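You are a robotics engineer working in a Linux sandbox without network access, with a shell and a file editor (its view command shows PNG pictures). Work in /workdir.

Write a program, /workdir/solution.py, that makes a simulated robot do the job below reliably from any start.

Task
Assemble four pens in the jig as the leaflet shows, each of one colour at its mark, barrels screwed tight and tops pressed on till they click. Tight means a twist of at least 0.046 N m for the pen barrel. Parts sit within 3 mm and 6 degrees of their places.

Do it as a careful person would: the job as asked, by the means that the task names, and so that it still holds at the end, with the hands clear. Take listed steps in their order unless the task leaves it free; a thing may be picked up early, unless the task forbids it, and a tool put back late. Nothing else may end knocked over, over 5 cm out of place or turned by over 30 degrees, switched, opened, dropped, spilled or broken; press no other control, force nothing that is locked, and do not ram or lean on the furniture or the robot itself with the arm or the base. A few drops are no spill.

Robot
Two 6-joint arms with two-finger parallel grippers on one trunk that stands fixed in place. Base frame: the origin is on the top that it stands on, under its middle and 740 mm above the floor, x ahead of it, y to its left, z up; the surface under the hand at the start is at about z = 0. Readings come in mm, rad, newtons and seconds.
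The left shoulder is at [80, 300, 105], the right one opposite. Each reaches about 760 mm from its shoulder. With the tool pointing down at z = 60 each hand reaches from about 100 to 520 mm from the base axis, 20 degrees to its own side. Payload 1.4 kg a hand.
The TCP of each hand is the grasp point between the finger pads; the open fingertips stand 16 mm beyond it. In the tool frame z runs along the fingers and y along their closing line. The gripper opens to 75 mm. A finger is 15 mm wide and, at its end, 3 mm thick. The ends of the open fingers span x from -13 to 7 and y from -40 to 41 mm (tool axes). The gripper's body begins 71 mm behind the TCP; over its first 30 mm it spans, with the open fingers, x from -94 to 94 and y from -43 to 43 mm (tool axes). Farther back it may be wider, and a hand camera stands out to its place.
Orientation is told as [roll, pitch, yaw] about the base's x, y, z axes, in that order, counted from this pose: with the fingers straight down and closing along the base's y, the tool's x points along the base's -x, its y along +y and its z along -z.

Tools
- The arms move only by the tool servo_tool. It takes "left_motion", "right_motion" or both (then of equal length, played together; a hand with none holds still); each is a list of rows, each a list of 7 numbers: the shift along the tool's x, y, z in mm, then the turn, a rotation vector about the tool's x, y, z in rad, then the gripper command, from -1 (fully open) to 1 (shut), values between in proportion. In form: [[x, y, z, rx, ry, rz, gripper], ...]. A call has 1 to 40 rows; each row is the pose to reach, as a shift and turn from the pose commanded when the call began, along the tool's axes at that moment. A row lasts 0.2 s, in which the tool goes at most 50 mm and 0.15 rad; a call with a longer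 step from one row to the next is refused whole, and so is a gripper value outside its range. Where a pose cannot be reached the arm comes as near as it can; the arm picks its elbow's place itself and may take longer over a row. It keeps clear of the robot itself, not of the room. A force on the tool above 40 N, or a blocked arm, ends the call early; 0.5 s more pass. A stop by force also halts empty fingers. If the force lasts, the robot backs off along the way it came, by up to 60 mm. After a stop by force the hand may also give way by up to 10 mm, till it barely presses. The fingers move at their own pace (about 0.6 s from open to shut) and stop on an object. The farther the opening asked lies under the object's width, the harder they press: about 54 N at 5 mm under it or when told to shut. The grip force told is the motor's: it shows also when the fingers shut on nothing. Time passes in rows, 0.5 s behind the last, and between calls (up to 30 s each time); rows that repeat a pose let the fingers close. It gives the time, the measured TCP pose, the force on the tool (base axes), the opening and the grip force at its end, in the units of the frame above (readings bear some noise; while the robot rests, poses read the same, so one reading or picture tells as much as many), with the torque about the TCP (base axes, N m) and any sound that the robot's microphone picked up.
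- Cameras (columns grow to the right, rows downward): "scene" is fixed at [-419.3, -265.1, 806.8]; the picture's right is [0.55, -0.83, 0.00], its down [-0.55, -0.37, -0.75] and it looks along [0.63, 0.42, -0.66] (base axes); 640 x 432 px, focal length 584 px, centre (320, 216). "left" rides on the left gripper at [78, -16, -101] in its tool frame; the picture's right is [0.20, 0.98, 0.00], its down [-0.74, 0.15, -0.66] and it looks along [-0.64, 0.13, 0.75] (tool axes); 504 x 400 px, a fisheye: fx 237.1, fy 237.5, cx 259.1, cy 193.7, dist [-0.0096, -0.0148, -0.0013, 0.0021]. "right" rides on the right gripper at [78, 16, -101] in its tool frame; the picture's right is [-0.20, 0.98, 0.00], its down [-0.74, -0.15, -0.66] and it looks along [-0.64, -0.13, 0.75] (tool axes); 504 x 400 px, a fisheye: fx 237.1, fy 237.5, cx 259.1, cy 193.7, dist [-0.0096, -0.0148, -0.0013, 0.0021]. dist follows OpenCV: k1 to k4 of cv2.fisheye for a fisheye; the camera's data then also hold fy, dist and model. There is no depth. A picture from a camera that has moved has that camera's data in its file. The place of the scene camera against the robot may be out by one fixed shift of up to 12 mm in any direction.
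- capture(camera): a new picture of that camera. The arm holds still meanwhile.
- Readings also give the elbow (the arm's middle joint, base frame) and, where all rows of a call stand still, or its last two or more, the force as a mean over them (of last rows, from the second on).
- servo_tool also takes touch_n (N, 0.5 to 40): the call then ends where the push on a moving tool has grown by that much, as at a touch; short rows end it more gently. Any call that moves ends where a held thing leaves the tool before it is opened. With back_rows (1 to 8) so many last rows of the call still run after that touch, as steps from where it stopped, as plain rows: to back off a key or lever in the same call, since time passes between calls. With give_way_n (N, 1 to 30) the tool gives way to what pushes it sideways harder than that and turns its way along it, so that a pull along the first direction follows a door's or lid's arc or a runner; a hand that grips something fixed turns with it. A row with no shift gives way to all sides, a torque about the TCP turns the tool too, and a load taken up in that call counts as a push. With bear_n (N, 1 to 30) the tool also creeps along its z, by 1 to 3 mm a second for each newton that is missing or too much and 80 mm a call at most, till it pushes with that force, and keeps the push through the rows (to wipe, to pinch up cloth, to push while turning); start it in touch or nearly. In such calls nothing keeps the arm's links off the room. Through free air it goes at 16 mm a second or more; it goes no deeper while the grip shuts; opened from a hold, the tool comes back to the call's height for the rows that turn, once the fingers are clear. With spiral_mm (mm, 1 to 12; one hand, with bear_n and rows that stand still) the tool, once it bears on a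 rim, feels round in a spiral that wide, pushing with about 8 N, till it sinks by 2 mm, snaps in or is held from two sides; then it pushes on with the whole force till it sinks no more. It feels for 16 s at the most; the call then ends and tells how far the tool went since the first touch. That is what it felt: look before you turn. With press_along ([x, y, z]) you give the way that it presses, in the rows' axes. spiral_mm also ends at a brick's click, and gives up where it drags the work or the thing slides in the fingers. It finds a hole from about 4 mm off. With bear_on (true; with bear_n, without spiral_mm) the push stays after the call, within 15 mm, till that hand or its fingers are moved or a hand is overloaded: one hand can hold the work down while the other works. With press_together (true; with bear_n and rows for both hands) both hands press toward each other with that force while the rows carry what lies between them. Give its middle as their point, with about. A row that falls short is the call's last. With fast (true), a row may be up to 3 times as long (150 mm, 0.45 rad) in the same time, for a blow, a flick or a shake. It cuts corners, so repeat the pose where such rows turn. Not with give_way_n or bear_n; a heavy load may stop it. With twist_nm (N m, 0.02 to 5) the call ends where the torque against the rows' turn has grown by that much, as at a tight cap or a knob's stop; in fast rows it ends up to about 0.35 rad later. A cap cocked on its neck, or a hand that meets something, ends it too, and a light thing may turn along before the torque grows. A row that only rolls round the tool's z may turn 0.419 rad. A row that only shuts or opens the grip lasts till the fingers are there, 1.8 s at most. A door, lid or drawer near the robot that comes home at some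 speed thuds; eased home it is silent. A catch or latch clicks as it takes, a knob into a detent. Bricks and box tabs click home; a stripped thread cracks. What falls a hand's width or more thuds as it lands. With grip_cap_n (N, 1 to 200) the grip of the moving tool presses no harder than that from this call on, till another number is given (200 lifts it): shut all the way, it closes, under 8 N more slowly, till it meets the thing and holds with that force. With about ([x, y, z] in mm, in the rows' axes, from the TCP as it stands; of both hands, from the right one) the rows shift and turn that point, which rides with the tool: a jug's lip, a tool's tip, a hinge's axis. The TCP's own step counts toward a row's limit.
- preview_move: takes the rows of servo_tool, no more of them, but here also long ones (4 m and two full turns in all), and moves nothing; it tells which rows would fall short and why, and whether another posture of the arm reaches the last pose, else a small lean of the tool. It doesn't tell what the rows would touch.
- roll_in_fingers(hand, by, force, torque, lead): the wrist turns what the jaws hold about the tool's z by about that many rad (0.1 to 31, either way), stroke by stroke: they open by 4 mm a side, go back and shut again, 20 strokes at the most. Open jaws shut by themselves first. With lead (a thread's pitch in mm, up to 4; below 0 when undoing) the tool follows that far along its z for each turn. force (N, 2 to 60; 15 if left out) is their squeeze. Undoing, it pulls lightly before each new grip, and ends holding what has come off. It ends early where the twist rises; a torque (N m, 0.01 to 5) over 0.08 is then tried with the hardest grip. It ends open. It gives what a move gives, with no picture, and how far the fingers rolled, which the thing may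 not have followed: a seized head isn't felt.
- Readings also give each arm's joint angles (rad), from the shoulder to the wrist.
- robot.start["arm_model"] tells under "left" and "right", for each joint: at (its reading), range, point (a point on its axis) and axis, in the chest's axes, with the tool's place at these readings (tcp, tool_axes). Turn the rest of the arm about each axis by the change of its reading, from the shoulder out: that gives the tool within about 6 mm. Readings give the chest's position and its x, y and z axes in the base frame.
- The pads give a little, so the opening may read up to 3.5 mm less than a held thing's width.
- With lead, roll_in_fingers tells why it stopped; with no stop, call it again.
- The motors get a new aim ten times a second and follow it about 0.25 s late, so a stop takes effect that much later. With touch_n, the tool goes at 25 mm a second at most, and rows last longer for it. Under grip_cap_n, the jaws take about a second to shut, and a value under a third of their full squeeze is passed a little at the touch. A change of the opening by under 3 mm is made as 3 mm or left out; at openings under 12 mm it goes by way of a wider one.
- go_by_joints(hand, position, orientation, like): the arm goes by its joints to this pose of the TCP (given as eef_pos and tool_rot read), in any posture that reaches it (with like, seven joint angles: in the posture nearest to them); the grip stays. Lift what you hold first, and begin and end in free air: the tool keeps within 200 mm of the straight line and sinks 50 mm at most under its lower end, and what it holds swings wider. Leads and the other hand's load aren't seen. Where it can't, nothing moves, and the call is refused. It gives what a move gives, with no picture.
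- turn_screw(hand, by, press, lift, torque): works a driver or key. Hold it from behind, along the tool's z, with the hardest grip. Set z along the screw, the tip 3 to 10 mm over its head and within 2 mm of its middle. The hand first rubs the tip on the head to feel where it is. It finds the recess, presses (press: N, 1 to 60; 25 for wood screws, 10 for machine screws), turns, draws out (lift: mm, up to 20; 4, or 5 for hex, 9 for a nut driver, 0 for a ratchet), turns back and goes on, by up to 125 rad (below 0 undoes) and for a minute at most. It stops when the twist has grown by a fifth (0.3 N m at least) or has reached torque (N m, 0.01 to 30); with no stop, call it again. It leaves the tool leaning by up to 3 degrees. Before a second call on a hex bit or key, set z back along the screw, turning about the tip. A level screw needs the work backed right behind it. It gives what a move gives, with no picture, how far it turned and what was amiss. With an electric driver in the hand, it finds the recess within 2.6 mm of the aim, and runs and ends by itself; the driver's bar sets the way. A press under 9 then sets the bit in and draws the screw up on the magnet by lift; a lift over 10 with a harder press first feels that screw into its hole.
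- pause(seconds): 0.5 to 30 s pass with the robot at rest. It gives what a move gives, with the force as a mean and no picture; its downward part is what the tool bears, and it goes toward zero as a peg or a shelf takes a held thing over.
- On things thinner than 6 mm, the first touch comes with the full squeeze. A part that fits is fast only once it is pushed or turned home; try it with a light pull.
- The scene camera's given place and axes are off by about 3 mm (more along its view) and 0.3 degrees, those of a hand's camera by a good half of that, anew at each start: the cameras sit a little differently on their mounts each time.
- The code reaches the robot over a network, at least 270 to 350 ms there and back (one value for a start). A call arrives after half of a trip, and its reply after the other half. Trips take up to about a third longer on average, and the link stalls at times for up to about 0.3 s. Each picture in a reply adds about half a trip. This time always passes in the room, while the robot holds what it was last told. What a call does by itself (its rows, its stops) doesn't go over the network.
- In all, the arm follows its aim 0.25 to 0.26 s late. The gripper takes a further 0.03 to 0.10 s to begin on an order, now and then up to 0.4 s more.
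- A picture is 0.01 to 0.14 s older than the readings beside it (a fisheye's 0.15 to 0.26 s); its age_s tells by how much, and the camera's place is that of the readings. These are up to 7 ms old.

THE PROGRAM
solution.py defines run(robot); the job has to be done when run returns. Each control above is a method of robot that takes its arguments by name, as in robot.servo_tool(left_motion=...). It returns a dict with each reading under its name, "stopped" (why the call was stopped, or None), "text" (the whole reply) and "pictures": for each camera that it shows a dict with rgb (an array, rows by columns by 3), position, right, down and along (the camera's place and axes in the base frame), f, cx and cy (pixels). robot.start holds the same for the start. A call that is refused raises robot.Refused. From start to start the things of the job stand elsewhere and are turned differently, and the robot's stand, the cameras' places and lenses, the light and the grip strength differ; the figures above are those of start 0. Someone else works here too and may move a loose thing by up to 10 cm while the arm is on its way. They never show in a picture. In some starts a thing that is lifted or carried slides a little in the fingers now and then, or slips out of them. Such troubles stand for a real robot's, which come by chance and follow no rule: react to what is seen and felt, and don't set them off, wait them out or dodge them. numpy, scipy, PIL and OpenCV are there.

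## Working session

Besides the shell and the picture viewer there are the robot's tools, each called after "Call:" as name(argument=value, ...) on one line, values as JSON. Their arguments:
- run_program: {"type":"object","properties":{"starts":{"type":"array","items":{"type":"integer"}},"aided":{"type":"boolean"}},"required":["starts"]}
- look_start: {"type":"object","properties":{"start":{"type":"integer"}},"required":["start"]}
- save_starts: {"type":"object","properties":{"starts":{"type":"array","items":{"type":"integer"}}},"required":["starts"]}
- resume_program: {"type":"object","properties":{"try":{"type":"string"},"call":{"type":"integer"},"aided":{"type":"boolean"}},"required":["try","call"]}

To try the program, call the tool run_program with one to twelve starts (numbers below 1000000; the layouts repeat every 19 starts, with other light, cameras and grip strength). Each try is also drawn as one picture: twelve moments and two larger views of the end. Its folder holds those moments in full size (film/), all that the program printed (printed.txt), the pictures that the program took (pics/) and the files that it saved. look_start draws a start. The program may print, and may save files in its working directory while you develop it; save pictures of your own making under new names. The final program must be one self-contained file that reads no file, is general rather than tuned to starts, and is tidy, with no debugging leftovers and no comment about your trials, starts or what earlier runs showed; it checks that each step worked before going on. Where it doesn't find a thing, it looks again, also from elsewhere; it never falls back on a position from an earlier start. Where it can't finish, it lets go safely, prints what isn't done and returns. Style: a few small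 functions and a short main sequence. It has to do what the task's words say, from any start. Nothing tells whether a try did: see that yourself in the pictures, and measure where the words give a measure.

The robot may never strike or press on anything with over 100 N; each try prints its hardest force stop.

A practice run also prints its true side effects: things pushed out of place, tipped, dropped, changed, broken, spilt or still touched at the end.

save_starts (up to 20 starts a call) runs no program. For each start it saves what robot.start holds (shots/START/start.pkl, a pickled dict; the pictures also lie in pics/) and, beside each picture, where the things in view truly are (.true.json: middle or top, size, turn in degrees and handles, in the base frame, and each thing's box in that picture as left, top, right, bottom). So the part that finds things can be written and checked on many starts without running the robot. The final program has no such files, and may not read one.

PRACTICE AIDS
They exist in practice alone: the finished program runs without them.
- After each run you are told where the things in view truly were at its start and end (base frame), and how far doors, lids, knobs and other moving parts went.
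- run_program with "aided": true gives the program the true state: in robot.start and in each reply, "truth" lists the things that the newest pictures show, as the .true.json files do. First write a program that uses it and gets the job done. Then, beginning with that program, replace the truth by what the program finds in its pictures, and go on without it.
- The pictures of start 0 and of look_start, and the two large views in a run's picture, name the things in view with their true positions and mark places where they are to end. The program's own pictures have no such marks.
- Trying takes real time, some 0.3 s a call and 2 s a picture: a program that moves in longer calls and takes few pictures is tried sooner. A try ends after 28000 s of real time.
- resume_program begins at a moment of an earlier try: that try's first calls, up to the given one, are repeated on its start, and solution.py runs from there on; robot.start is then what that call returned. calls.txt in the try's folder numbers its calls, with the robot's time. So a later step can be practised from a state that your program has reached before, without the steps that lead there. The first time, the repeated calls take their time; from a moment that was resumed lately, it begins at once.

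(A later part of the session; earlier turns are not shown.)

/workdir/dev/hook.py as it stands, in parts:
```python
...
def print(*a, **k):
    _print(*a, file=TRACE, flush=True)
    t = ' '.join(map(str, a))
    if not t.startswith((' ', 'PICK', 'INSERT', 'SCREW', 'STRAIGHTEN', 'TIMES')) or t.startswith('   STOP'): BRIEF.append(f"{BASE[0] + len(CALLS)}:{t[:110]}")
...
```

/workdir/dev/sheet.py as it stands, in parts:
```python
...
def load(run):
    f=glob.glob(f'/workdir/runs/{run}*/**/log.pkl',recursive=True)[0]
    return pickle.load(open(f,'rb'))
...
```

```bash
cd /workdir && python3 -c "
import json,collections
for t in json.load(open('shots/22/pics/000_scene.true.json'))['things']: print({k:v for k,v in t.items() if k not in ('box',)})
" | cut -c1-220 | awk 'NR%4==1 || !/pen |refill/'; cat dev/dry.py
```

```text
{'name': 'pen grip', 'centre': [255.0, 205.0, 33.0], 'size': [13.0, 15.0, 60.0], 'yaw': -90.0, 'tilt': 0, 'foot_top_z': [3.0, 63.0]}
{'name': 'pen grip', 'centre': [205.0, 205.0, 33.0], 'size': [13.0, 15.0, 60.0], 'yaw': -60.0, 'tilt': 0, 'foot_top_z': [3.0, 63.0]}
{'name': 'pen top', 'centre': [255.0, -232.0, 42.0], 'size': [17.0, 13.0, 54.0], 'yaw': -90.0, 'tilt': 0, 'foot_top_z': [15.0, 69.0]}
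{'name': 'pen top', 'centre': [305.0, -232.0, 42.0], 'size': [17.0, 13.0, 54.0], 'yaw': -90.0, 'tilt': 0, 'foot_top_z': [15.0, 69.0]}
{'name': 'large thumb nut', 'centre': [230.0, 430.0, 16.0], 'size': [25.0, 25.0, 15.0], 'yaw': 90.0, 'tilt': 0, 'foot_top_z': [8.0, 23.0]}
{'name': 'leaflet', 'centre': [491.0, -51.0, 133.0], 'size': [420.0, 193.0, 265.0], 'yaw': -87.0, 'tilt': 0, 'foot_top_z': [0.0, 265.0]}
{'name': 'large thumb nut', 'centre': [170.0, 430.0, 16.0], 'size': [25.0, 25.0, 15.0], 'yaw': 90.0, 'tilt': 0, 'foot_top_z': [8.0, 23.0]}
"""Kinematic dry run: row limits, reach, rough clearances."""
import sys,pickle,collections
import core
from core import *
np.set_printoptions(suppress=True,linewidth=200,precision=1)
S=pickle.load(open('/workdir/shots/0/start.pkl','rb'))
class Dry:
    Refused=RuntimeError
    def __init__(s):
        s.start=S;s.r={k:v for k,v in S.items() if k!='pictures'};s.t=0;s.n=0;s.pics=0;s.near={}
    def servo_tool(s,**kw):
        side='left' if 'left_motion' in kw else 'right';rows=np.array(kw[side+'_motion']);arm=s.b.arms[side=='right'];k=3 if kw.get('fast') else 1
        assert len(rows)<=40
        prev=np.eye(4);q=arm.joints
        for r in rows:
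            p=frame(r[:3],r[3:6]);d=inv(prev)@p;prev=p
            assert norm(d[:3,3])<=50*k and norm(turn_of(d))<=0.15*k,(norm(d[:3,3]),norm(turn_of(d)))
            P=arm.command@p;q=arm.inverse(P,q)
            m=min((q-arm.limits[0]).min(),(arm.limits[1]-q).min())
            s.note('limit',m*1000,side)
            s.note('hands',norm((P-s.b.other(arm).pose)[:3,3]),side)
            if not getattr(s,'pressing',0): s.clear(arm,P)
        if getattr(s,'pressing',0): P=arm.pose;q=arm.joints
        s.t+=len(rows)*.2+.8;s.n+=1
        J=np.zeros(7);J[arm.used]=q
        part=s.part
        s.r.update({side+'_eef_pos':P[:3,3],side+'_tool_rot':Rotation.from_matrix((P@inv(FINGERS_DOWN))[:3,:3]).as_euler('xyz'),side+'_joint angles':J,
            side+'_grip_width':arm.opening or RECIPES[part.kind].width,'stopped':None,'text':'heard: snap'})
        return dict(s.r)
    def note(s,k,v,w):
        if v<s.near.get(k,(1e9,))[0]: s.near[k]=(round(float(v),1),w,str(s.part))
    def clear(s,arm,P):
        pts=[np.vstack([so.points,(so.points[:,None]+so.points[None]).reshape(-1,3)/2]) for so in hand_shape(arm.opening or 12)]
        pts=apply(P,np.vstack(pts+[[[78,0,-101],[94,20,-90],[94,-20,-90]]]))
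        s.note('reachx',1000-(pts[:,0]-0.3*pts[:,2]).max()+s.dx,arm.side)
        if arm.held: pts=np.vstack([pts,apply(P@arm.hold,[[0,0,0],[0,0,20]])]) if min(norm((P@arm.hold)[:2,3]-x) for x in (s.src,s.b.socket(arm.held.colour)[:2,3]))>12 else pts
        for b in s.b.landmarks:
            if b is s.part or b.kind=='mark' or (b.colour==getattr(s.part,'colour',0) and b in s.b.pens[b.colour]): continue
            if norm((b.pose-P)[:2,3])>220: continue
            L=apply(inv(b.pose),pts)
            for so in b.solids: s.note('gap '+b.kind+(str(len(b.solids)>1) if b.kind=='fixture' else ''),(L@so.planes[:,:3].T+so.planes[:,3]).max(1).min(),(arm.side,str(P[:3,3]),str(b.pose[:3,3]),bool(arm.held)))
def survey(b):
    R.b=b;R.part=None
    for x,y,z,h in VIEWPOINTS:
        for arm in b.arms: b.go(arm,frame((x,y*arm.outward,z))@attitude(h*arm.outward,0.2))
    R.t=0
    rng=np.random.default_rng(seed)
    for kind,x,y,a in (('grip',280,205,0),('refill',280,265,0),('barrel',280,-160,0),('top',280,-230,0),('mark',201.2,20,-np.pi/2)):
        b.rows[kind]=make_row(kind,frame((x+dx+11,y+dy,0),Z*a),list(COLOURS) if kind=='mark' else list(rng.permutation(COLOURS)))
    for g in b.rows['grip'][1:]: g.pose=g.pose@frame(turn=Z*rng.uniform(0,1.05))
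def look(b,arms,*a,**k):
    R.pics+=len(arms);b.support=collections.defaultdict(lambda:50);b.views=[]
    for arm in arms:
        if arm.held: arm.held.pose=arm.pose@arm.hold
    return True
Bench.survey=survey;Bench.look=look
Bench.match=lambda b,part,pose:1-norm((pose-part.pose)[:3,3])/100
_r=Arm.roll
def roll(a,pose,swing,opening,force=200): _r(a,pose,swing,opening,force);return 0.2*(force==38)
Arm.roll=roll
_s=core.straighten
def st(b,top):
    if top.colour in ('blue','black'):
        for p in b.pens[top.colour]: p.pose=frame((2,0,0))@p.pose
    return _s(b,top)
core.straighten=st
_lg=core.let_go
def lg(arm):
    if not arm.held:
        d=(arm.pose@arm.hold-R.part.pose)[:3,3];assert abs(d[2])<.1
        for p in R.b.pens[R.part.colour]: p.pose=frame(d)@p.pose
    _lg(arm)
core.let_go=lg
def wrapf(name,f):
    g=getattr(core,name)
    def h(*a,**k): f(*a,**k);return g(*a,**k)
    setattr(core,name,h)
def setp(b,p,*a): R.part=p;R.src=p.pose[:2,3].copy()
wrapf('pick',setp);wrapf('screw',setp)
_p=Arm.press
def press(a,*x): R.pressing=1;_p(a,*x);R.pressing=0
Arm.press=press
_l=core.lower
def lower(b,arm,part,h,*a,**k): return _l(b,arm,part,max(h,RECIPES[part.kind].seat+RECIPES[part.kind].nose),*a,**k)
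core.lower=lower
_g=core.plan_grasps
def pg(b,p):
    A=_g(b,p);r=A[0];R.plans.append(f"{r[0].side[0]}{np.degrees(np.arccos(-r[1][2,2])):.0f}/{np.degrees(bearing(-r[1][:3,0])):.0f}");return A
core.plan_grasps=pg
L=((0,0),(50,-50),(-50,0),(50,100),(50,0),(0,50),(-50,50),(-50,-50),(0,100),(0,-100),(50,-100),(0,-50))
for seed in map(int,sys.argv[1:]):
    dx,dy=L[seed%12];R=Dry();R.dx=dx;R.plans=[]
    try: core.run(R)
    except Exception as e:
        import traceback;traceback.print_exc()
    print((dx,dy),'time',round(R.t),'calls',R.n,'pics',R.pics,' '.join(R.plans));print('   ',R.near,flush=True)
```

```bash
cd /workdir/dev; ls; wc -l src/*; cat src/1_geometry.py; cat src/2_vision.py
```

```text
a1.py
a2.py
a3.py
a4.py
a5.py
a6.py
base.py
build.py
core.py
dbg.py
dry.py
e1.py
e2.py
e3.py
e4.py
e5.py
e6.py
e7.py
e8.py
ed.py
exp_barrel.py
hook.py
kin.py
m1.py
m2.pkl
m2.py
p1.py
p2.py
p3.py
p4.py
replay.py
sheet.py
src
src_015
t1.py
t10.py
t11.py
t12.py
t13.py
t14.py
t15.py
t16.py
t17.py
t18.py
t19.py
t2.py
t3.py
t4.py
t5.py
t6.py
t7.py
t8.py
t9.py
vis.py
z.py
  177 src/1_geometry.py
  210 src/2_vision.py
  222 src/3_arm.py
  257 src/4_bench.py
  322 src/5_job.py
 1188 total
"""Assembles four click pens in their jig: grips, refills, barrels, tops.

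The arms' readings are too loose for these parts, so every picture is matched
against a model of the bench, which tells where the hands and parts truly are.
Lengths are in mm; poses are 4 x 4 matrices in the base frame.
"""
import itertools
from collections import namedtuple

import cv2
import numpy as np
from scipy.linalg import expm
from scipy.ndimage import map_coordinates
from scipy.optimize import least_squares
from scipy.spatial import ConvexHull
from scipy.spatial.transform import Rotation

COLOURS = ("blue", "red", "green", "black")
X, Y, Z = np.eye(3)
FINGERS_DOWN = np.diag([-1.0, 1.0, -1.0, 1.0])
inv, norm = np.linalg.inv, np.linalg.norm


class Trouble(Exception):
    """A step that did not work."""


# ---------------------------------------------------------------- geometry

def frame(position=(0, 0, 0), turn=(0, 0, 0)):
    pose = np.eye(4)
    pose[:3, :3] = cv2.Rodrigues(np.array(turn, float))[0]
    pose[:3, 3] = position
    return pose


def frame_of(position, axes):
    return frame(position, Rotation.from_matrix(np.transpose(axes)).as_rotvec())


def turn_of(pose):
    return Rotation.from_matrix(pose[:3, :3]).as_rotvec()


def apply(pose, points):
    return np.asarray(points, float) @ pose[:3, :3].T + pose[:3, 3]


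def wrap(angle, period=2 * np.pi):
    return (angle + period / 2) % period - period / 2


def bearing(vector):
    return np.arctan2(vector[1], vector[0])


def hinge(axis, point):
    """The twist that turns about a line."""
    return np.r_[axis, np.cross(point, axis)]


def slide(axis):
    return np.r_[0, 0, 0, axis]


def motion(twist):
    a, b, c, x, y, z = twist
    return expm(np.array([[0, -c, b, x], [c, 0, -a, y], [-b, a, 0, z], [0, 0, 0, 0]]))


def upright(point, heading):
    return frame(point, Z * heading)


def attitude(heading, tilt):
    """Fingers down, leaning out by tilt toward the compass direction heading."""
    return frame(turn=Z * heading) @ frame(turn=-Y * tilt) @ FINGERS_DOWN


# ---------------------------------------------------------------- shapes

class Solid:
    """A convex piece of a body. The outline of a dark one is measured in pictures."""

    def __init__(self, points, dark=False):
        self.points, self.dark = np.array(points, float), dark
        self.planes = np.unique(ConvexHull(self.points).equations.round(4), axis=0)


def lathe(profile, dark=False, sides=20, at=(0, 0)):
    """A turned solid from its (radius, height) pairs."""
    angles = np.arange(sides) * 2 * np.pi / sides
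    ring = np.c_[np.cos(angles), np.sin(angles)]
    return Solid([[*(at + radius * point), height] for radius, height in profile for point in ring], dark)


def rod(radius, low, high, **details):
    return lathe([(radius, low), (radius, high)], **details)


def block(xs, ys, zs, dark=False):
    return Solid(list(itertools.product(xs, ys, zs)), dark)


def hand_shape(opening):
    sections = [(15.5, 6.2, -5.8, 0.0, 0.0, 2.8, 2.2), (-11.2, 6.3, -29.4, 0.8, 0.9, 7.5, 5.0),
                (-52.0, 6.4, -66.5, 3.3, 3.6, 24.4, 15.0)]
    rings = [[[near, a, z], [far, b, z], [near, c, z], [far, d, z]]
             for z, near, far, a, b, c, d in sections]
    fingers = [Solid((np.array(lower + upper) + Y * opening / 2) * (1, side, 1), dark=True)
               for side in (1, -1) for lower, upper in zip(rings, rings[1:])]
    roots = [block((-66, 7), side * (opening / 2 + np.array([2, 25])), (-66, -52)) for side in (1, -1)]
    return fingers + roots + [block((-94, 5), (-50, 50), (-100, -62)), rod(36, -190, -100, sides=8)]


SHAPES = {
    "grip": [rod(7.09, 16, 50, dark=True, sides=6), rod(4.7, 50, 60), lathe([(2, 0), (6, 16)], sides=8)],
    "refill": [rod(2.6, 53.7, 98, dark=True), rod(2.0, 0, 53.7, sides=8)],
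    "barrel": [rod(6.33, 5, 70, dark=True), rod(7, 0, 5)],
    "top": [lathe([(6.35, 30), (6.35, 40), (5.4, 44)], dark=True), rod(3.3, 44, 54, sides=8),
            rod(3.5, 22, 30, sides=8), block((-1.5, 1.5), (-10, -6), (0, 40))],
    "mark": [block((-19, 19), (-6.63, 6.63), (0, 0.02), dark=True)],
}
FIXTURES = {
    "grip": [block((-100, 100), (-25, 25), (0, 28))],
    "refill": [block((-100, 100), (-25, 25), (0, 28))],
    "barrel": [block((-100, 100), (-16, 16), (0, 30))],
    "top": [block((-100, 100), (-6, 6), (0, 45))],
    "mark": [rod(16, 4, 34, at=(56 * k - 84, 28.8)) for k in range(4)]
    + [rod(3.85, 4, 5, dark=True, at=(x, 41.5)) for x in (-55.8, 55.8)],
}
# Each kind stands in a row of four: pitch, height of the feet, height of the colour in view.
ROWS = {"grip": (50, 3, 40), "refill": (50, 3, 79), "barrel": (50, 3, 51),
        "top": (50, 15, 52), "mark": (56, 4.6, 4.6)}


class Body:
    def __init__(self, kind, colour, solids, pose):
        self.kind, self.colour, self.solids, self.pose = kind, colour, solids, pose

    def __str__(self):
        return f"{self.colour} {self.kind}"

    def point(self, height):
        return apply(self.pose, Z * height)

    def outside(self, other):
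        """For each pair of solids, how far the other's lies beyond the best face of this one's."""
        corners = [apply(inv(self.pose) @ other.pose, solid.points) for solid in other.solids]
        return np.array([[(points @ solid.planes[:, :3].T + solid.planes[:, 3]).min(0).max()
                          for points in corners] for solid in self.solids])

    def gap(self, other):
        return np.maximum(self.outside(other), other.outside(self).T).min()


class Freedom:
    """Ways in which some bodies and cameras may be off together; each twist is one sigma long."""

    def __init__(self, members, twists):
        self.members, self.twists = members, np.transpose(twists)
        self.amount = np.zeros(len(twists))

    def move(self, step):
        self.amount += step
        shift = motion(self.twists @ step)
        for member in self.members:
            member.pose = shift @ member.pose


def play_of(members, pose, shifts, turns):
    """Freedom to shift along and turn about the axes of a pose."""
    axes, origin = pose[:3, :3].T, pose[:3, 3]
    return Freedom(members, [slide(a) * s for a, s in zip(axes, shifts) if s]
                   + [hinge(a, origin) * s for a, s in zip(axes, turns) if s])


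# ---------------------------------------------------------------- pictures

def colour_labels(rgb, strict=1.0):
    """Each pixel's index in COLOURS, or -1. Less strict, it takes pale and shiny ones too."""
    image = cv2.GaussianBlur(rgb.astype(np.float32), (0, 0), 0.8) + 4
    grey = image.mean(2)
    image /= np.median(image[grey > np.percentile(grey, 65)], axis=0)
    r, g, b = image.transpose(2, 0, 1)
    labels = np.full(grey.shape, -1)
    labels[image.max(2) < 0.42 ** strict] = 3
    labels[(b > 1.35 ** strict * g) & (b > 1.5 ** strict * r) & (b > 0.15)] = 0
    labels[(r > 1.7 ** strict * g) & (r > 1.6 ** strict * b) & (r > 0.2)] = 1
    labels[(g > 1.35 ** strict * r) & (g > 1.2 ** strict * b) & (g > 0.12)] = 2
    return labels


def lookup(labels, pixels):
    return map_coordinates(labels, pixels.T[::-1], order=0, mode="nearest")


def silhouette(points, eye, spacing):
    """Points along the outline of a convex solid as seen from eye, and their directions."""
    rays = points - eye
    ahead = rays.mean(0) / norm(rays.mean(0))
    across = np.cross(ahead, (0.3, 0.5, 0.81))
    flat = np.c_[rays @ across, rays @ np.cross(ahead, across)] / (rays @ ahead)[:, None]
    corners = points[cv2.convexHull((1000 * flat).astype(np.float32), returnPoints=False).ravel()]
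    sides = np.roll(corners, -1, axis=0) - corners
    lengths = norm(sides, axis=1)
    ends = np.r_[0, np.cumsum(lengths)]
    marks = np.arange(spacing / 2, ends[-1], spacing)
    side = np.searchsorted(ends, marks) - 1
    directions = sides[side] / lengths[side, None]
    return corners[side] + directions * (marks - ends[side])[:, None], directions


class View:
    """A fisheye picture, with the pose of its camera and the hand that carries it."""

    def __init__(self, picture, pose, hand):
        self.picture, self.pose, self.hand = picture, pose, hand
        self.focal = np.array([picture["f"], picture["fy"]])
        self.centre = np.array([picture["cx"], picture["cy"]])
        self.lens = np.r_[picture["dist"][::-1], 1]
        self.ink = cv2.GaussianBlur(picture["rgb"].astype(np.float32), (0, 0), 0.6).min(2)
        self.labels, self.tints = colour_labels(picture["rgb"]), colour_labels(picture["rgb"], 0.55)

    def project(self, points):
        local = apply(inv(self.pose), points)
        radius = norm(local[..., :2], axis=-1, keepdims=True) + 1e-9
        angle = np.arctan2(radius, local[..., 2:])
        bent = angle * np.polyval(self.lens, np.minimum(angle, 1.5) ** 2)
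        return local[..., :2] / radius * bent * self.focal + self.centre

    def rays(self, pixels):
        flat = (pixels - self.centre) / self.focal
        angle = bent = norm(flat, axis=-1, keepdims=True) + 1e-9
        for _ in range(8):
            angle = bent / np.polyval(self.lens, angle ** 2)
        return np.c_[flat / bent * np.sin(angle), np.cos(angle)] @ self.pose[:3, :3].T

    def drop(self, pixels, height):
        """Where the rays through these pixels cross a level plane."""
        rays = self.rays(pixels)
        return self.pose[:3, 3] + rays * (height - self.pose[2, 3]) / rays[:, 2:]

    def inside(self, pixels, margin=6):
        size = np.array(self.ink.shape[::-1])
        return (((pixels > margin) & (pixels < size - 1 - margin)).all(-1)
                & (norm(pixels - self.centre, axis=-1) < 246 - margin))

    def crossings(self, points, body, solid, margin=0):
        """Where the lines from the camera (0) to some points (1) enter and leave a solid."""
        eye, ends = apply(inv(body.pose), self.pose[:3, 3]), apply(inv(body.pose), points)
        slope = (ends - eye) @ solid.planes[:, :3].T + 1e-9
        cross = (margin - solid.planes[:, :3] @ eye - solid.planes[:, 3]) / slope
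        return np.where(slope < 0, cross, 0).max(1, initial=0), np.where(slope > 0, cross, np.inf).min(1)

    def visible(self, points, owners, bodies):
        """Which points of their (body, solid) owners show, with nothing in front and nothing dark behind."""
        clear = self.inside(self.project(points))
        for body in dict.fromkeys([*bodies, self.hand]):
            own = owners[:, 0] == id(body)
            for solid in body.solids:
                enter, leave = self.crossings(points, body, solid, np.where(own & (not solid.dark), -0.3, 0.8)[:, None])
                clear &= (enter >= np.minimum(leave, 3 if solid.dark else 1)) | (own & (owners[:, 1] == id(solid)))
        return clear

    def overlap(self, part, bodies):
        """Of the pixels that the model or the picture gives to a part, the share that both do."""
        corners = self.project(apply(part.pose, np.vstack([solid.points for solid in part.solids])))
        (left, top), (right, bottom) = np.clip([corners.min(0) - 6, corners.max(0) + 6], 0, 2 * self.centre).round()
        pixels = np.mgrid[left:right, top:bottom].reshape(2, -1).T
        pixels = pixels[self.inside(pixels)]
        points = self.pose[:3, 3] + self.rays(pixels)
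        depth, shown = np.full(len(pixels), np.inf), np.zeros(len(pixels))
        for body in dict.fromkeys([part, *bodies, self.hand]):
            for solid in body.solids:
                enter, leave = self.crossings(points, body, solid)
                nearer = enter < np.minimum(leave, depth)
                depth[nearer] = enter[nearer]
                shown[nearer] = solid.dark if body is part else -(solid.dark or body.kind == "hand")
        seen = (lookup(self.labels, pixels) == COLOURS.index(part.colour)) & (shown >= 0)
        return (seen & (shown > 0)).sum() / max((seen | (shown > 0)).sum(), 1)

    def features(self, targets, bodies, outline):
        """Visible points of the targets' dark solids, on their outlines or inside them."""
        found = []
        for k, body in enumerate(targets):
            for solid in (s for s in body.solids if s.dark):
                corners = apply(body.pose, solid.points)
                points, directions = silhouette(corners, self.pose[:3, 3], 1.5 if outline else 8)
                if not outline:
                    points = 0.5 * points + 0.5 * corners.mean(0)
                found += [(p, d, k, (id(body), id(solid))) for p, d in zip(points, directions)]
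        points, directions, index, owners = map(np.array, zip(*found))
        keep = self.visible(points, owners, bodies)
        return points[keep], directions[keep], index[keep]

    def edges(self, targets, bodies, reach):
        """Looks across the expected outlines for the step from a part to what is behind it."""
        points, directions, index = self.features(targets, bodies, outline=True)
        pixels = self.project(points)
        along = self.project(points + 0.01 * directions) - pixels
        along /= norm(along, axis=1, keepdims=True) + 1e-12
        outward = along[:, ::-1] * (1, -1)
        offsets = np.arange(-reach - 1.5, reach + 1.6, 0.5)
        line = pixels[:, None] + outward[:, None] * offsets[:, None]
        ink = np.mean([map_coordinates(self.ink, (line + k * along[:, None]).T[::-1], order=1).T
                       for k in (-1, 0, 1)], axis=0)
        rise = ink[:, 4:] - ink[:, :-4]
        peak = np.argmax(rise[:, 1:-1], axis=1) + 1
        a, b, c = (rise[np.arange(len(rise)), peak + k] for k in (-1, 0, 1))
        offset = offsets[2:-2][peak] + 0.25 * (a - c) / np.minimum(a - 2 * b + c, -1e-6)
        pixels = pixels + outward * np.clip(offset, -reach, reach)[:, None]
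        colours = np.array([COLOURS.index(body.colour) for body in targets])[index]
        good = ((b > 10) & (b >= a) & (b >= c) & (lookup(self.tints, pixels - 1.5 * outward) == colours)
                & (lookup(self.labels, pixels + 2.5 * outward) != colours))
        local = np.array([inv(body.pose) for body in targets])[index]
        local = np.einsum("nij,nj->ni", local, np.c_[points, np.ones(len(points))])
        return index[good], local[good], pixels[good], outward[good]

    def sensitivity(self, points, index, targets, freedoms):
        """Pixel shift of each point for one sigma of each freedom."""
        pixels = self.project(points)
        slope = np.stack([self.project(points + 0.01 * a) - pixels for a in (X, Y, Z)], -1) / 0.01
        wrench = np.concatenate([np.cross(points[:, None], slope), slope], -1)
        signs = [np.array([(t in f.members) - (self in f.members) for t in targets]) for f in freedoms]
        return np.concatenate([wrench @ f.twists * sign[index, None, None]
                               for f, sign in zip(freedoms, signs)], -1)

    def distances(self):
        """For each colour, how far each pixel lies from its patches; below zero within them."""
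        def spread(mask):
            return cv2.distanceTransform(mask.astype(np.uint8), cv2.DIST_L2, 5)
        return np.array([np.minimum(spread(self.labels != k), 10) - np.minimum(spread(self.labels == k), 2)
                         for k in range(4)])


def advance(freedoms, step):
    for freedom in freedoms:
        freedom.move(step[:len(freedom.amount)])
        step = step[len(freedom.amount):]


def align(views, targets, bodies, freedom):
    """Rough fit: searches one freedom at random till the targets lie on patches of their colours."""
    colours = np.array([COLOURS.index(body.colour) for body in targets])
    marks = []
    for view in views:
        points, _, index = view.features(targets, bodies, outline=False)
        marks.append((view.project(points), view.sensitivity(points, index, targets, [freedom]),
                      colours[index], view.distances()))
    random = np.random.default_rng(0)
    best = np.zeros((1, len(freedom.amount)))
    for spread in 1.3 * 0.6 ** np.arange(6):
        trials = best[random.integers(len(best), size=800)]
        trials = np.r_[best, trials + spread * random.normal(size=trials.shape)]
        cost = 2 * ((freedom.amount + trials) ** 2).sum(1)
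        for pixels, slopes, colour, distances in marks:
            column, row = np.moveaxis(pixels[..., None] + slopes @ trials.T, 1, 0)
            layer = np.broadcast_to(colour[:, None], row.shape)
            cost += map_coordinates(distances, [layer, row, column], order=1, mode="nearest").sum(0)
        best = trials[np.argsort(cost)[:12]]
    freedom.move(best[0])


def fit(views, targets, bodies, freedoms, reaches=(5, 3, 2)):
    """Fine fit: moves the freedoms till the outlines lie on the pictures' edges.

    Returns how many edge points bear out each target."""
    for reach in reaches:
        edges = [view.edges(targets, bodies, reach) for view in views]
        for _ in range(4):
            poses = np.array([body.pose for body in targets])
            slopes, misses = [], []
            for view, (index, local, pixels, outward) in zip(views, edges):
                points = np.einsum("nij,nj->ni", poses[index], local)[:, :3]
                slope = view.sensitivity(points, index, targets, freedoms)
                slopes.append(np.einsum("ni,nik->nk", outward, slope))
                misses.append(((pixels - view.project(points)) * outward).sum(1))
            slopes, misses = np.vstack(slopes), np.concatenate(misses)
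            slopes = np.c_[slopes, np.full(len(misses), 0.2)]  # blur widens or narrows all outlines
            weighted = slopes.T * 2 / (1 + (4 * misses / reach) ** 2)
            amounts = np.concatenate([f.amount for f in freedoms] + [[0]])
            advance(freedoms, np.linalg.solve(weighted @ slopes + np.eye(len(amounts)),
                                              weighted @ misses - amounts))
    index = np.concatenate([e[0] for e in edges])
    return dict(zip(targets, np.bincount(index, np.exp(-(misses / 0.8) ** 2), len(targets))))
```

```bash
cd /workdir/dev; cat src/3_arm.py; cat src/4_bench.py
```

```text
# ---------------------------------------------------------------- arms

FRICTION = np.array([12, 20, -25, 18, 11, -13]) / 1000  # how far each joint trails its command, rad
STIFFNESS = np.array([80, 80, 80, 10, 10, 10]) * 1000  # N mm per rad
WRIST_LAG = np.array([0, 0, 0, 0.6, 0.6, 0.6])  # rows by which the wrist is later than the arm
STRETCHED = 0.7  # the elbow's angle at which the arm is as good as straight
OPEN = 75
PINCH = frame(8 * Z)  # the middle of the pads, in the tool's frame


class Arm:
    """One arm. Its true joint angles are its readings plus an offset that the pictures tell."""

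    def __init__(self, robot, side):
        self.robot, self.side = robot, side
        model = robot.start["arm_model"][side]
        chest = frame_of(robot.start["chest position"], robot.start["chest axes"])
        self.used = [k for k, axis in enumerate(model["axis"]) if any(axis)]
        axes = np.array(model["axis"])[self.used] @ chest[:3, :3].T
        self.axes = axes / norm(axes, axis=1, keepdims=True)
        self.pivots = apply(chest, model["point"])[self.used]
        self.rest = np.array(model["at"])[self.used]
        self.limits = np.array(model["range"])[self.used].T
        self.rest_pose = chest @ frame_of(model["tcp"], model["tool_axes"])
        self.offset, self.doubt = np.zeros(6), 0.04
        self.outward = np.sign(self.pivots[0, 1])
        self.opening, self.held, self.hold, self.heard = OPEN, None, None, ""
        self.read(robot.start)
        self.resync()
        self.nominal_mount = inv(self.command) @ self.camera_pose(robot.start["pictures"][side])
        self.mount = self.nominal_mount

    def forward(self, joints):
        """The tool's pose, and each joint's twist."""
        pose, twists = np.eye(4), []
        for axis, pivot, angle in zip(self.axes, self.pivots, joints - self.rest):
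            twists.append(hinge(pose[:3, :3] @ axis, apply(pose, pivot)))
            pose = pose @ frame(pivot, axis * angle) @ frame(-pivot)
        return pose @ self.rest_pose, np.array(twists)

    def inverse(self, pose, joints=None):
        if joints is None:
            joints = self.rest + np.array([-self.heading(pose), 0, 0, 0, 0, wrap(bearing(-pose[:, 0]) - self.heading(pose))])
        for _ in range(40):
            now, twists = self.forward(joints)
            turn = turn_of(pose @ inv(now))
            error = np.r_[turn, pose[:3, 3] - now[:3, 3] - np.cross(turn, now[:3, 3])]
            step = np.linalg.lstsq(twists.T, error, rcond=None)[0]
            joints = joints + step / max(1, abs(step).max() / 0.4)
            if abs(step).max() < 1e-4:
                return wrap(joints)
        return joints + np.inf

    def margin(self, pose):
        """How far, at a true pose, the joints stay from their limits and the camera from the arm's foot."""
        joints = self.inverse(pose) - self.offset
        camera = (pose @ self.mount)[:3, 3]
        foot = norm(camera - (*self.pivots[0, :2], min(camera[2], self.pivots[1, 2]))) - 85
        return min((joints - self.limits[0]).min(), (self.limits[1] - joints).min(), joints[2] - STRETCHED, foot / 150)

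    def reach(self, pose, joints=None):
        """The joint command for a true pose."""
        joints = self.inverse(pose, joints)
        if not np.isfinite(joints).all():
            raise Trouble(f"the {self.side} arm cannot reach that far")
        return np.clip(joints - self.offset, self.limits[0] + 0.03, self.limits[1] - 0.03)

    @staticmethod
    def camera_pose(picture):
        return frame_of(picture["position"], [picture[k] for k in ("right", "down", "along")])

    def listen(self, reply):
        self.heard += "".join(line for line in reply.get("text", "").splitlines() if line.startswith("heard"))
        return reply

    def read(self, reply):
        self.reply = self.listen(reply)
        turn = Rotation.from_euler("xyz", reply[self.side + "_tool_rot"]).as_rotvec()
        self.joints = self.inverse(frame(reply[self.side + "_eef_pos"], turn) @ FINGERS_DOWN,
                                   np.array(reply[self.side + "_joint angles"])[self.used])
        self.width = reply[self.side + "_grip_width"]

    @property
    def pose(self):
        return self.forward(self.joints + self.offset)[0]

    @property
    def aimed_pose(self):
        return self.forward(self.aim + self.offset)[0]

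    def view(self):
        picture = self.listen(self.robot.capture(camera=self.side))["pictures"][self.side]
        view = View(picture, self.pose @ self.mount, Body("hand", "black", hand_shape(self.width), self.pose))
        view.arm, view.joints = self, self.joints
        return view

    def looseness(self, view):
        """The freedom of a view, and of what its hand holds, through the joints' offsets."""
        twists = self.forward(view.joints + self.offset)[1]
        return Freedom([view, view.hand] + [self.held] * bool(self.held), twists * self.doubt)

    def learn(self, view):
        self.offset = self.inverse(view.hand.pose, view.joints + self.offset) - view.joints

    def calibrate(self, views):
        """Finds the camera's place on the hand from the outline of the open fingers."""
        hand = Body("hand", "black", hand_shape(OPEN), np.eye(4))
        seen = [View(view.picture, self.mount, hand) for view in views]
        fit(seen, [hand], [], [play_of(seen, self.mount, [2] * 3, [0.002] * 3)], (10, 7, 4, 3, 2))
        self.mount = seen[0].pose
        for view in views:
            view.pose = view.hand.pose @ self.mount

    def play(self, path, **options):
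        """Runs through joint commands, one a row. False if the robot cut them short."""
        for first in range(0, len(path), 40):
            poses = [self.forward(joints)[0] for joints in path[first:first + 40]]
            steps = [inv(self.command) @ pose for pose in poses]
            rows = [np.r_[s[:3, 3], turn_of(s), 1 - 2 * self.opening / OPEN].tolist() for s in steps]
            self.read(self.robot.servo_tool(**{self.side + "_motion": rows}, **options))
            self.command, self.aim = poses[-1], path[first:first + 40][-1]
            if self.reply["stopped"] or "out of reach" in self.reply["text"]:
                self.resync()
                return False
        return True

    def resync(self):
        """After a move that the robot steered itself, the command is taken to be where the arm is."""
        self.command, self.aim, self.settled = self.forward(self.joints)[0], self.joints, 0

    def through(self, poses):
        """Joint commands for a series of true poses."""
        path = [self.aim]
        for pose in poses:
            path.append(self.reach(pose, path[-1] + self.offset))
        return path[1:]

    def line(self, pose, pace=25, swing=0.08):
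        """Joint commands along the straight line to a true pose, in steps of mm and rad."""
        start = self.aimed_pose
        step = inv(start) @ pose
        count = int(max(norm(step[:3, 3]) / pace, norm(turn_of(step)) / swing)) + 1
        return self.through(start @ frame(step[:3, 3] * share, turn_of(step) * share)
                            for share in np.arange(1, count + 1) / count)

    def arc(self, pose):
        """Joint commands that go evenly to a true pose; they stay within the joints' limits."""
        goal = self.reach(pose)
        twists = self.forward(self.aim)[1]
        sweep = abs(goal - self.aim)
        reach = norm(twists[:, 3:] + np.cross(twists[:, :3], self.command[:3, 3]), axis=1)
        count = int(max(sweep @ reach / 36, norm(sweep) / 0.07)) + 1
        return list(np.linspace(self.aim, goal, count + 1)[1:])

    def lead(self, path):
        """A path's commands, each ahead by as much as the moving joints trail."""
        steps = np.diff([self.aim] + path, axis=0)
        pace = abs(steps).max(1, keepdims=True) + 1e-4
        return list(path + 0.75 * abs(FRICTION) * np.clip(steps / pace * 10, -1, 1))

    def follow(self, commands, **options):
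        if not self.play(commands, **options):
            raise Trouble(f"the {self.side} arm did not get through: {self.reply['stopped'] or 'out of reach'}")

    def move(self, path, shake=0.0, rest=2):
        commands = self.lead(path)
        commands += commands[-1:] * rest
        self.follow([q + FRICTION * shake * (-1) ** (k // 2) for k, q in enumerate(commands)] + path[-1:])

    def settle(self, path, swings=12):
        """Follows a path and ends in a dying shake, which works the joints' friction off."""
        sizes = np.linspace(1.3, 0.6, swings) * (-1) ** np.arange(swings)
        self.follow(self.lead(path) + [path[-1] + FRICTION * size for size in np.repeat(sizes, 2)] + path[-1:])
        self.settled += 1
        self.command = self.forward(self.aim + (self.joints - self.aim) / min(self.settled, 4))[0]

    def grip(self, opening, force=200):
        self.opening = opening
        self.play([self.aim] * (3 if opening else 9), grip_cap_n=force)

    def lift(self, height, pace):
        self.move(self.line(frame(height * Z) @ self.aimed_pose, pace), rest=1)

    def roll(self, pose, swing, opening, force=200):
        """Sets the fingers, then rolls the tool to a pose. Returns the twist that holds the last joint back."""
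        self.opening = opening
        path = self.line(pose, swing=swing)
        commands = self.lead(path)
        early = list(commands + WRIST_LAG * np.diff([self.aim] + path, axis=0))
        self.follow([self.aim] * (2 if opening else 6) + early + commands[-1:] * 4, fast=True, grip_cap_n=force)
        self.aim = path[-1]
        return (STIFFNESS * (self.aim - self.joints) * np.sign(path[-1] - path[0]))[5] / 1000

    def press(self, joints, force):
        """From a posture, bears straight down on the pads' middle with so many newtons."""
        pose, twists = self.forward(joints + self.offset)
        lever = (twists[:, 3:] + np.cross(twists[:, :3], (pose @ PINCH)[:3, 3]))[:, 2]
        goal = joints - force * lever / STIFFNESS
        self.follow(list(np.linspace(self.aim, goal, 6)[1:]) + [goal] * 3)

    def heading(self, pose):
        """The compass direction from the arm's base to a pose."""
        return bearing(pose[:3, 3] - self.pivots[0])

    def raised(self, pose, height):
        """The tool over a pose at some height, leaning out as far as it must to get there."""
        axis = frame(turn=Z * self.heading(pose))[:3, 1]
        for lean in np.arange(0, 0.9, 0.04):
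            above = frame(turn=-axis * lean) @ pose
            above[:3, 3] = *pose[:2, 3], max(height, pose[2, 3])
            if self.margin(above) > 0.06:
                return above
        raise Trouble(f"the {self.side} arm cannot reach over {pose[:2, 3].round()}")

    def travel(self, pose, height):
        """Up to a height, over, and down to a pose."""
        start = self.aimed_pose
        for stop in self.raised(start, height), self.raised(pose, height), pose:
            if not np.allclose(stop, self.aimed_pose, atol=0.02):
                self.move(self.arc(stop), rest=1)


# ---------------------------------------------------------------- finding things

# Where the left hand looks from (x, y, z, heading); the right one does so mirrored.
VIEWPOINTS = [(205, 105, 160, 0), (195, 200, 165, 0), (215, 320, 165, 0), (270, 170, 160, -0.6),
              (280, 80, 160, 0), (280, 260, 170, 0), (175, 120, 160, 0), (290, 350, 170, -0.2)]
ROOM = 215  # kept between the two hands
CROSSING = 240  # how far a hand may go over to the other one's side


def patches(view, colour):
    """The middles of a colour's patches."""
    _, _, stats, middles = cv2.connectedComponentsWithStats((view.labels == colour).astype(np.uint8))
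    return middles[1:][stats[1:, cv2.CC_STAT_AREA] >= 20]


def make_row(kind, pose, colours):
    """A rack or the jig, followed by the four things in it."""
    pitch, foot, _ = ROWS[kind]
    return [Body("fixture", "black", FIXTURES[kind], pose)] + [
        Body(kind, colour, SHAPES[kind], pose @ frame((pitch * (k - 1.5), 0, foot)))
        for k, colour in enumerate(colours)]


def row_guesses(view, kind):
    """Rows that a blue, a red and a green patch at the right spacing may belong to."""
    pitch, _, height = ROWS[kind]
    spots = [view.drop(patches(view, k), height)[:, :2] @ (1, 1j) for k in range(3)]
    for trio in itertools.product(*[s[(abs(s) < 650) & (s.real > 50)] for s in spots]):
        trio = np.array(trio)
        for slots in itertools.permutations(range(4), 3):
            places = pitch * (np.array(slots) - 1.5)
            spread = places - places.mean()
            direction = spread @ trio / (spread @ spread)
            middle = trio.mean() - direction * places.mean()
            forward = -direction.imag if kind == "mark" else direction.real
            if forward > 0 and abs(abs(direction) - 1) < 0.2 and abs(middle + direction * places - trio).max() < 6:
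                colours = [COLOURS[slots.index(k)] if k in slots else "black" for k in range(4)]
                yield make_row(kind, frame((middle.real, middle.imag, 0), Z * np.angle(direction)), colours)


def likeness(view, row):
    """How well a row, moved within the camera's doubt, matches the picture: 0 to 1."""
    freedom = play_of(row, row[0].pose, (3, 3, 10), (0.03, 0.05, 0.03))
    align([view], row[1:], row, freedom)
    support = fit([view], row[1:], row, [freedom], (4, 2))
    counts = np.bincount(view.features(row[1:], row, outline=True)[2], minlength=4)
    shares = [support[body] / max(count, 15) * view.overlap(body, row) for body, count in zip(row[1:], counts)]
    centre = row[0].pose[:3, 3]
    level = frame(centre - (centre - view.pose[:3, 3]) * centre[2] / (centre[2] - view.pose[2, 3]),
                  Z * bearing(row[0].pose[:, 0])) @ inv(row[0].pose)
    for body in row:
        body.pose = level @ body.pose
    return np.mean(shares) * (min(shares) > 0.08)


def sightings(view, kinds):
    """The rows that a view may show, each with its likeness."""
    guesses = [row for kind in kinds for row in row_guesses(view, kind)
               if norm((row[0].pose - view.pose)[:2, 3]) < 300]
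    return [(score, row) for row in guesses if (score := likeness(view, row)) > 0.32]


def best_rows(guesses, known=()):
    """Adds to the known rows one of each other kind, the likeliest first, no two in the same place."""
    rows = dict(known)
    for _, row in sorted(guesses, key=lambda guess: -guess[0]):
        gaps = [apply(inv(other[0].pose), row[0].pose[:3, 3])[:2] for other in rows.values()]
        if all(abs(gap / (120, 36)).max() > 1 for gap in gaps):
            rows.setdefault(row[1].kind, row)
    return rows


def find_hold(view, views, bodies):
    """Looks for a held part where it may have slid or tipped in the fingers; returns the play that it has there."""
    part = view.arm.held
    fit([view], [part], bodies, [play_of([part], part.pose, (0, 0, 3), ())], (16, 8))
    freedom = play_of([part], view.hand.pose @ PINCH, (1, 0.3, 1), (0.015, 0.05, 0.02))
    align(views, [part], bodies, freedom)
    fit([view], [part], bodies, [play_of([part], part.pose, (0, 0, 3), ())], (16, 8))
    return freedom


class Bench:
    """Both arms, and where everything is as far as the pictures have told."""

    def __init__(self, robot):
        self.arms = [Arm(robot, "left"), Arm(robot, "right")]
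        self.rows = {}
        self.pens = {colour: [] for colour in COLOURS}
        self.wobbles = {colour: [] for colour in COLOURS}

    @property
    def bodies(self):
        return [body for row in self.rows.values() for body in row]

    @property
    def landmarks(self):
        held = [arm.held for arm in self.arms]
        return [body for body in self.bodies if body not in held]

    def part(self, kind, colour):
        return next(body for body in self.rows[kind][1:] if body.colour == colour)

    def socket(self, colour):
        """The pose of the socket behind a colour's mark, at the height of the table."""
        return self.part("mark", colour).pose @ frame((0, 28.8, -ROWS["mark"][1]))

    def other(self, arm):
        return self.arms[arm is self.arms[0]]

    def holder(self, part):
        return next((arm for arm in self.arms if arm.held is part), None)

    def at_pen(self, part):
        return norm((part.pose - self.socket(part.colour))[:2, 3]) < 15

    def by_distance(self, pose):
        return sorted(self.arms, key=lambda arm: norm(pose[:2, 3] - arm.pivots[0, :2]))

    def clearance(self, arm):
        """The height at which a hand, with what it holds, passes over everything."""
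        tops = [apply(body.pose, solid.points)[:, 2].max() for body in self.landmarks for solid in body.solids]
        return max(tops, default=120) + 20 + (norm(arm.hold[:3, 3]) if arm.held else 18)

    def has_room(self, pose, opening, part):
        """Whether a hand at a pose is clear of the fixtures, and well clear of all parts but one."""
        hand = Body("hand", "black", hand_shape(opening), pose)
        return all(hand.gap(body) > 4 * (body.kind != "fixture") for body in self.landmarks if body is not part)

    def stand_by(self, arm, pose):
        """Sets a hand beside a place, out of the other's way, with its camera on that place."""
        x, y, z = pose[:3, 3]
        spot = np.array([min(x + 20, 300), y + ROOM * arm.outward, np.clip(z + 50, self.clearance(arm), 190)])
        if norm(spot - arm.aimed_pose[:3, 3]) > 15:
            arm.travel(frame(spot) @ attitude(-0.55 * arm.outward, 0.35), self.clearance(arm))

    def park(self, arm):
        arm.travel(frame((240, 280 * arm.outward, 190)) @ attitude(0, 0.3), self.clearance(arm))

    def go(self, arm, pose):
        """Takes a hand over everything to a pose; the other one makes room first."""
        other = self.other(arm)
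        if (other.aimed_pose[1, 3] - pose[1, 3]) * other.outward < ROOM - 15:
            self.stand_by(other, pose)
        arm.travel(pose, self.clearance(arm))

    def survey(self):
        """Finds the jig and the racks, looking from more places while any is missing."""
        views = []
        for number, (x, y, z, heading) in enumerate(VIEWPOINTS):
            for arm in self.arms:
                self.go(arm, frame((x, y * arm.outward, z)) @ attitude(heading * arm.outward, 0.2))
                views.append(arm.view())
                arm.calibrate([view for view in views if view.arm is arm])
            if number >= 2 and self.chart(views):
                self.find_hexagons(views)
                return self.centre(views)
        raise Trouble("could not find the jig and all four racks")

    def chart(self, views):
        """Ties the views together by the rows that they share, adding each row as it comes up."""
        rough = best_rows([guess for view in views for guess in sightings(view, ROWS)])
        self.rows = {}
        for number, view in enumerate(views * 2):
            view.hand.pose = view.arm.forward(view.joints + view.arm.offset)[0]
            view.pose = view.hand.pose @ view.arm.mount
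            if self.rows:
                align([view], self.bodies, self.bodies, view.arm.looseness(view))
                fit([view], self.bodies, self.bodies, [view.arm.looseness(view)])
            guesses = [(score, row) for score, row in sightings(view, [kind for kind in rough if kind not in self.rows])
                       if norm((row[0].pose - rough[row[1].kind][0].pose)[:2, 3]) < 40]
            self.rows = best_rows(guesses, self.rows)
            if self.rows:
                self.adjust(views[:number + 1])
                view.arm.learn(view)
                view.arm.doubt = 0.02
        return len(self.rows) == len(ROWS)

    def adjust(self, views):
        rows = [play_of(row, row[0].pose, (10, 10, 0), (0, 0, 0.05)) for row in self.rows.values()]
        leans = [play_of([part], part.pose, (0.3, 0.3, 0), (0.02, 0.02, 0)) for part in self.rows.get("refill", [])[1:]]
        fit(views, self.bodies, self.bodies, [v.arm.looseness(v) for v in views] + rows + leans, (7, 5, 3, 2))

    def find_hexagons(self, views):
        """How each grip is turned shows in its width from different sides."""
        for grip in self.rows.get("grip", [])[1:]:
            start, results = grip.pose, []
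            for angle in np.radians(np.arange(0, 60, 12)):
                grip.pose = start @ frame(turn=Z * angle)
                freedom = play_of([grip], grip.pose, (0.3, 0.3, 0), (0, 0, 0.2))
                results.append((fit(views, [grip], self.bodies, [freedom], (2, 2))[grip], grip.pose))
            grip.pose = max(results, key=lambda result: result[0])[1]

    def centre(self, views):
        """Shifts the whole map to where each arm's joint offsets come out most alike in all views."""
        def shift(x):
            return frame((x[0], x[1], 0), Z * x[2] / 300)

        def misfit(x):
            offsets = [np.array([arm.inverse(shift(x) @ v.hand.pose, v.joints) - v.joints
                                 for v in views if v.arm is arm]) for arm in self.arms]
            return np.concatenate([(o - 0.9 * o.mean(0)).ravel() for o in offsets])

        best = shift(least_squares(misfit, np.ones(3), diff_step=0.01).x)
        for thing in self.bodies + views + [view.hand for view in views]:
            thing.pose = best @ thing.pose
        for view in views:
            view.arm.learn(view)
            view.arm.doubt = 0.012

    def seat(self, part, height):
        """Notes that a part is in its pen, which has some play in its socket, as the part has in the pen."""
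        pen, socket = self.pens[part.colour], self.socket(part.colour)
        base = pen[0].pose if pen else socket
        part.pose = base @ upright(Z * (height - base[2, 3]), bearing((inv(base) @ part.pose)[:, 0]))
        if part not in pen:
            pen.append(part)
        if len(pen) == 1:
            self.wobbles[part.colour] = [play_of(pen, socket @ frame(20 * Z), (0.3, 0.3, 0), (0.025, 0.025, 0))]
        else:
            lean = 0.025 if part.kind == "refill" else 0.012
            self.wobbles[part.colour][1:] = [play_of([part], part.pose, (0.2, 0.2, 0), (lean, lean, 0))]

    def unseat(self, part, rise):
        self.pens[part.colour].remove(part)
        del self.wobbles[part.colour][-1]
        part.pose = frame(rise * Z) @ part.pose

    def match(self, part, pose):
        """How well the latest views show a part at a pose: 0 to 1."""
        near = [body for body in self.bodies if body is not part and norm((body.pose - pose)[:2, 3]) < 130]
        guess = Body(part.kind, part.colour, part.solids, pose)
        return np.mean([view.overlap(guess, near + [other.hand for other in self.views]) for view in self.views])

    def look(self, arms, colour, loose=()):
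        """Takes a picture with each arm; updates the arms, what they hold, the pens and the loose freedoms."""
        views = [arm.view() for arm in arms]
        bodies = self.bodies + [view.hand for view in views]
        holders = [view for view in views if view.arm.held]
        for view in holders:
            view.arm.held.pose = view.hand.pose @ view.arm.hold
        freedoms = [view.arm.looseness(view) for view in views]
        for view, freedom in zip(views, freedoms):
            align([view], self.landmarks, bodies, freedom)
        if len(self.pens[colour]) > 1:
            for wobble in self.wobbles[colour]:
                align(views, self.pens[colour], bodies, wobble)
        for view in holders:
            freedoms.append(find_hold(view, views, bodies))
        self.support = fit(views, self.bodies, bodies, [*freedoms, *sum(self.wobbles.values(), []), *loose])
        for view in views:
            view.arm.learn(view)
        for view in holders:
            view.arm.hold = inv(view.hand.pose) @ view.arm.held.pose
        self.views = views
```

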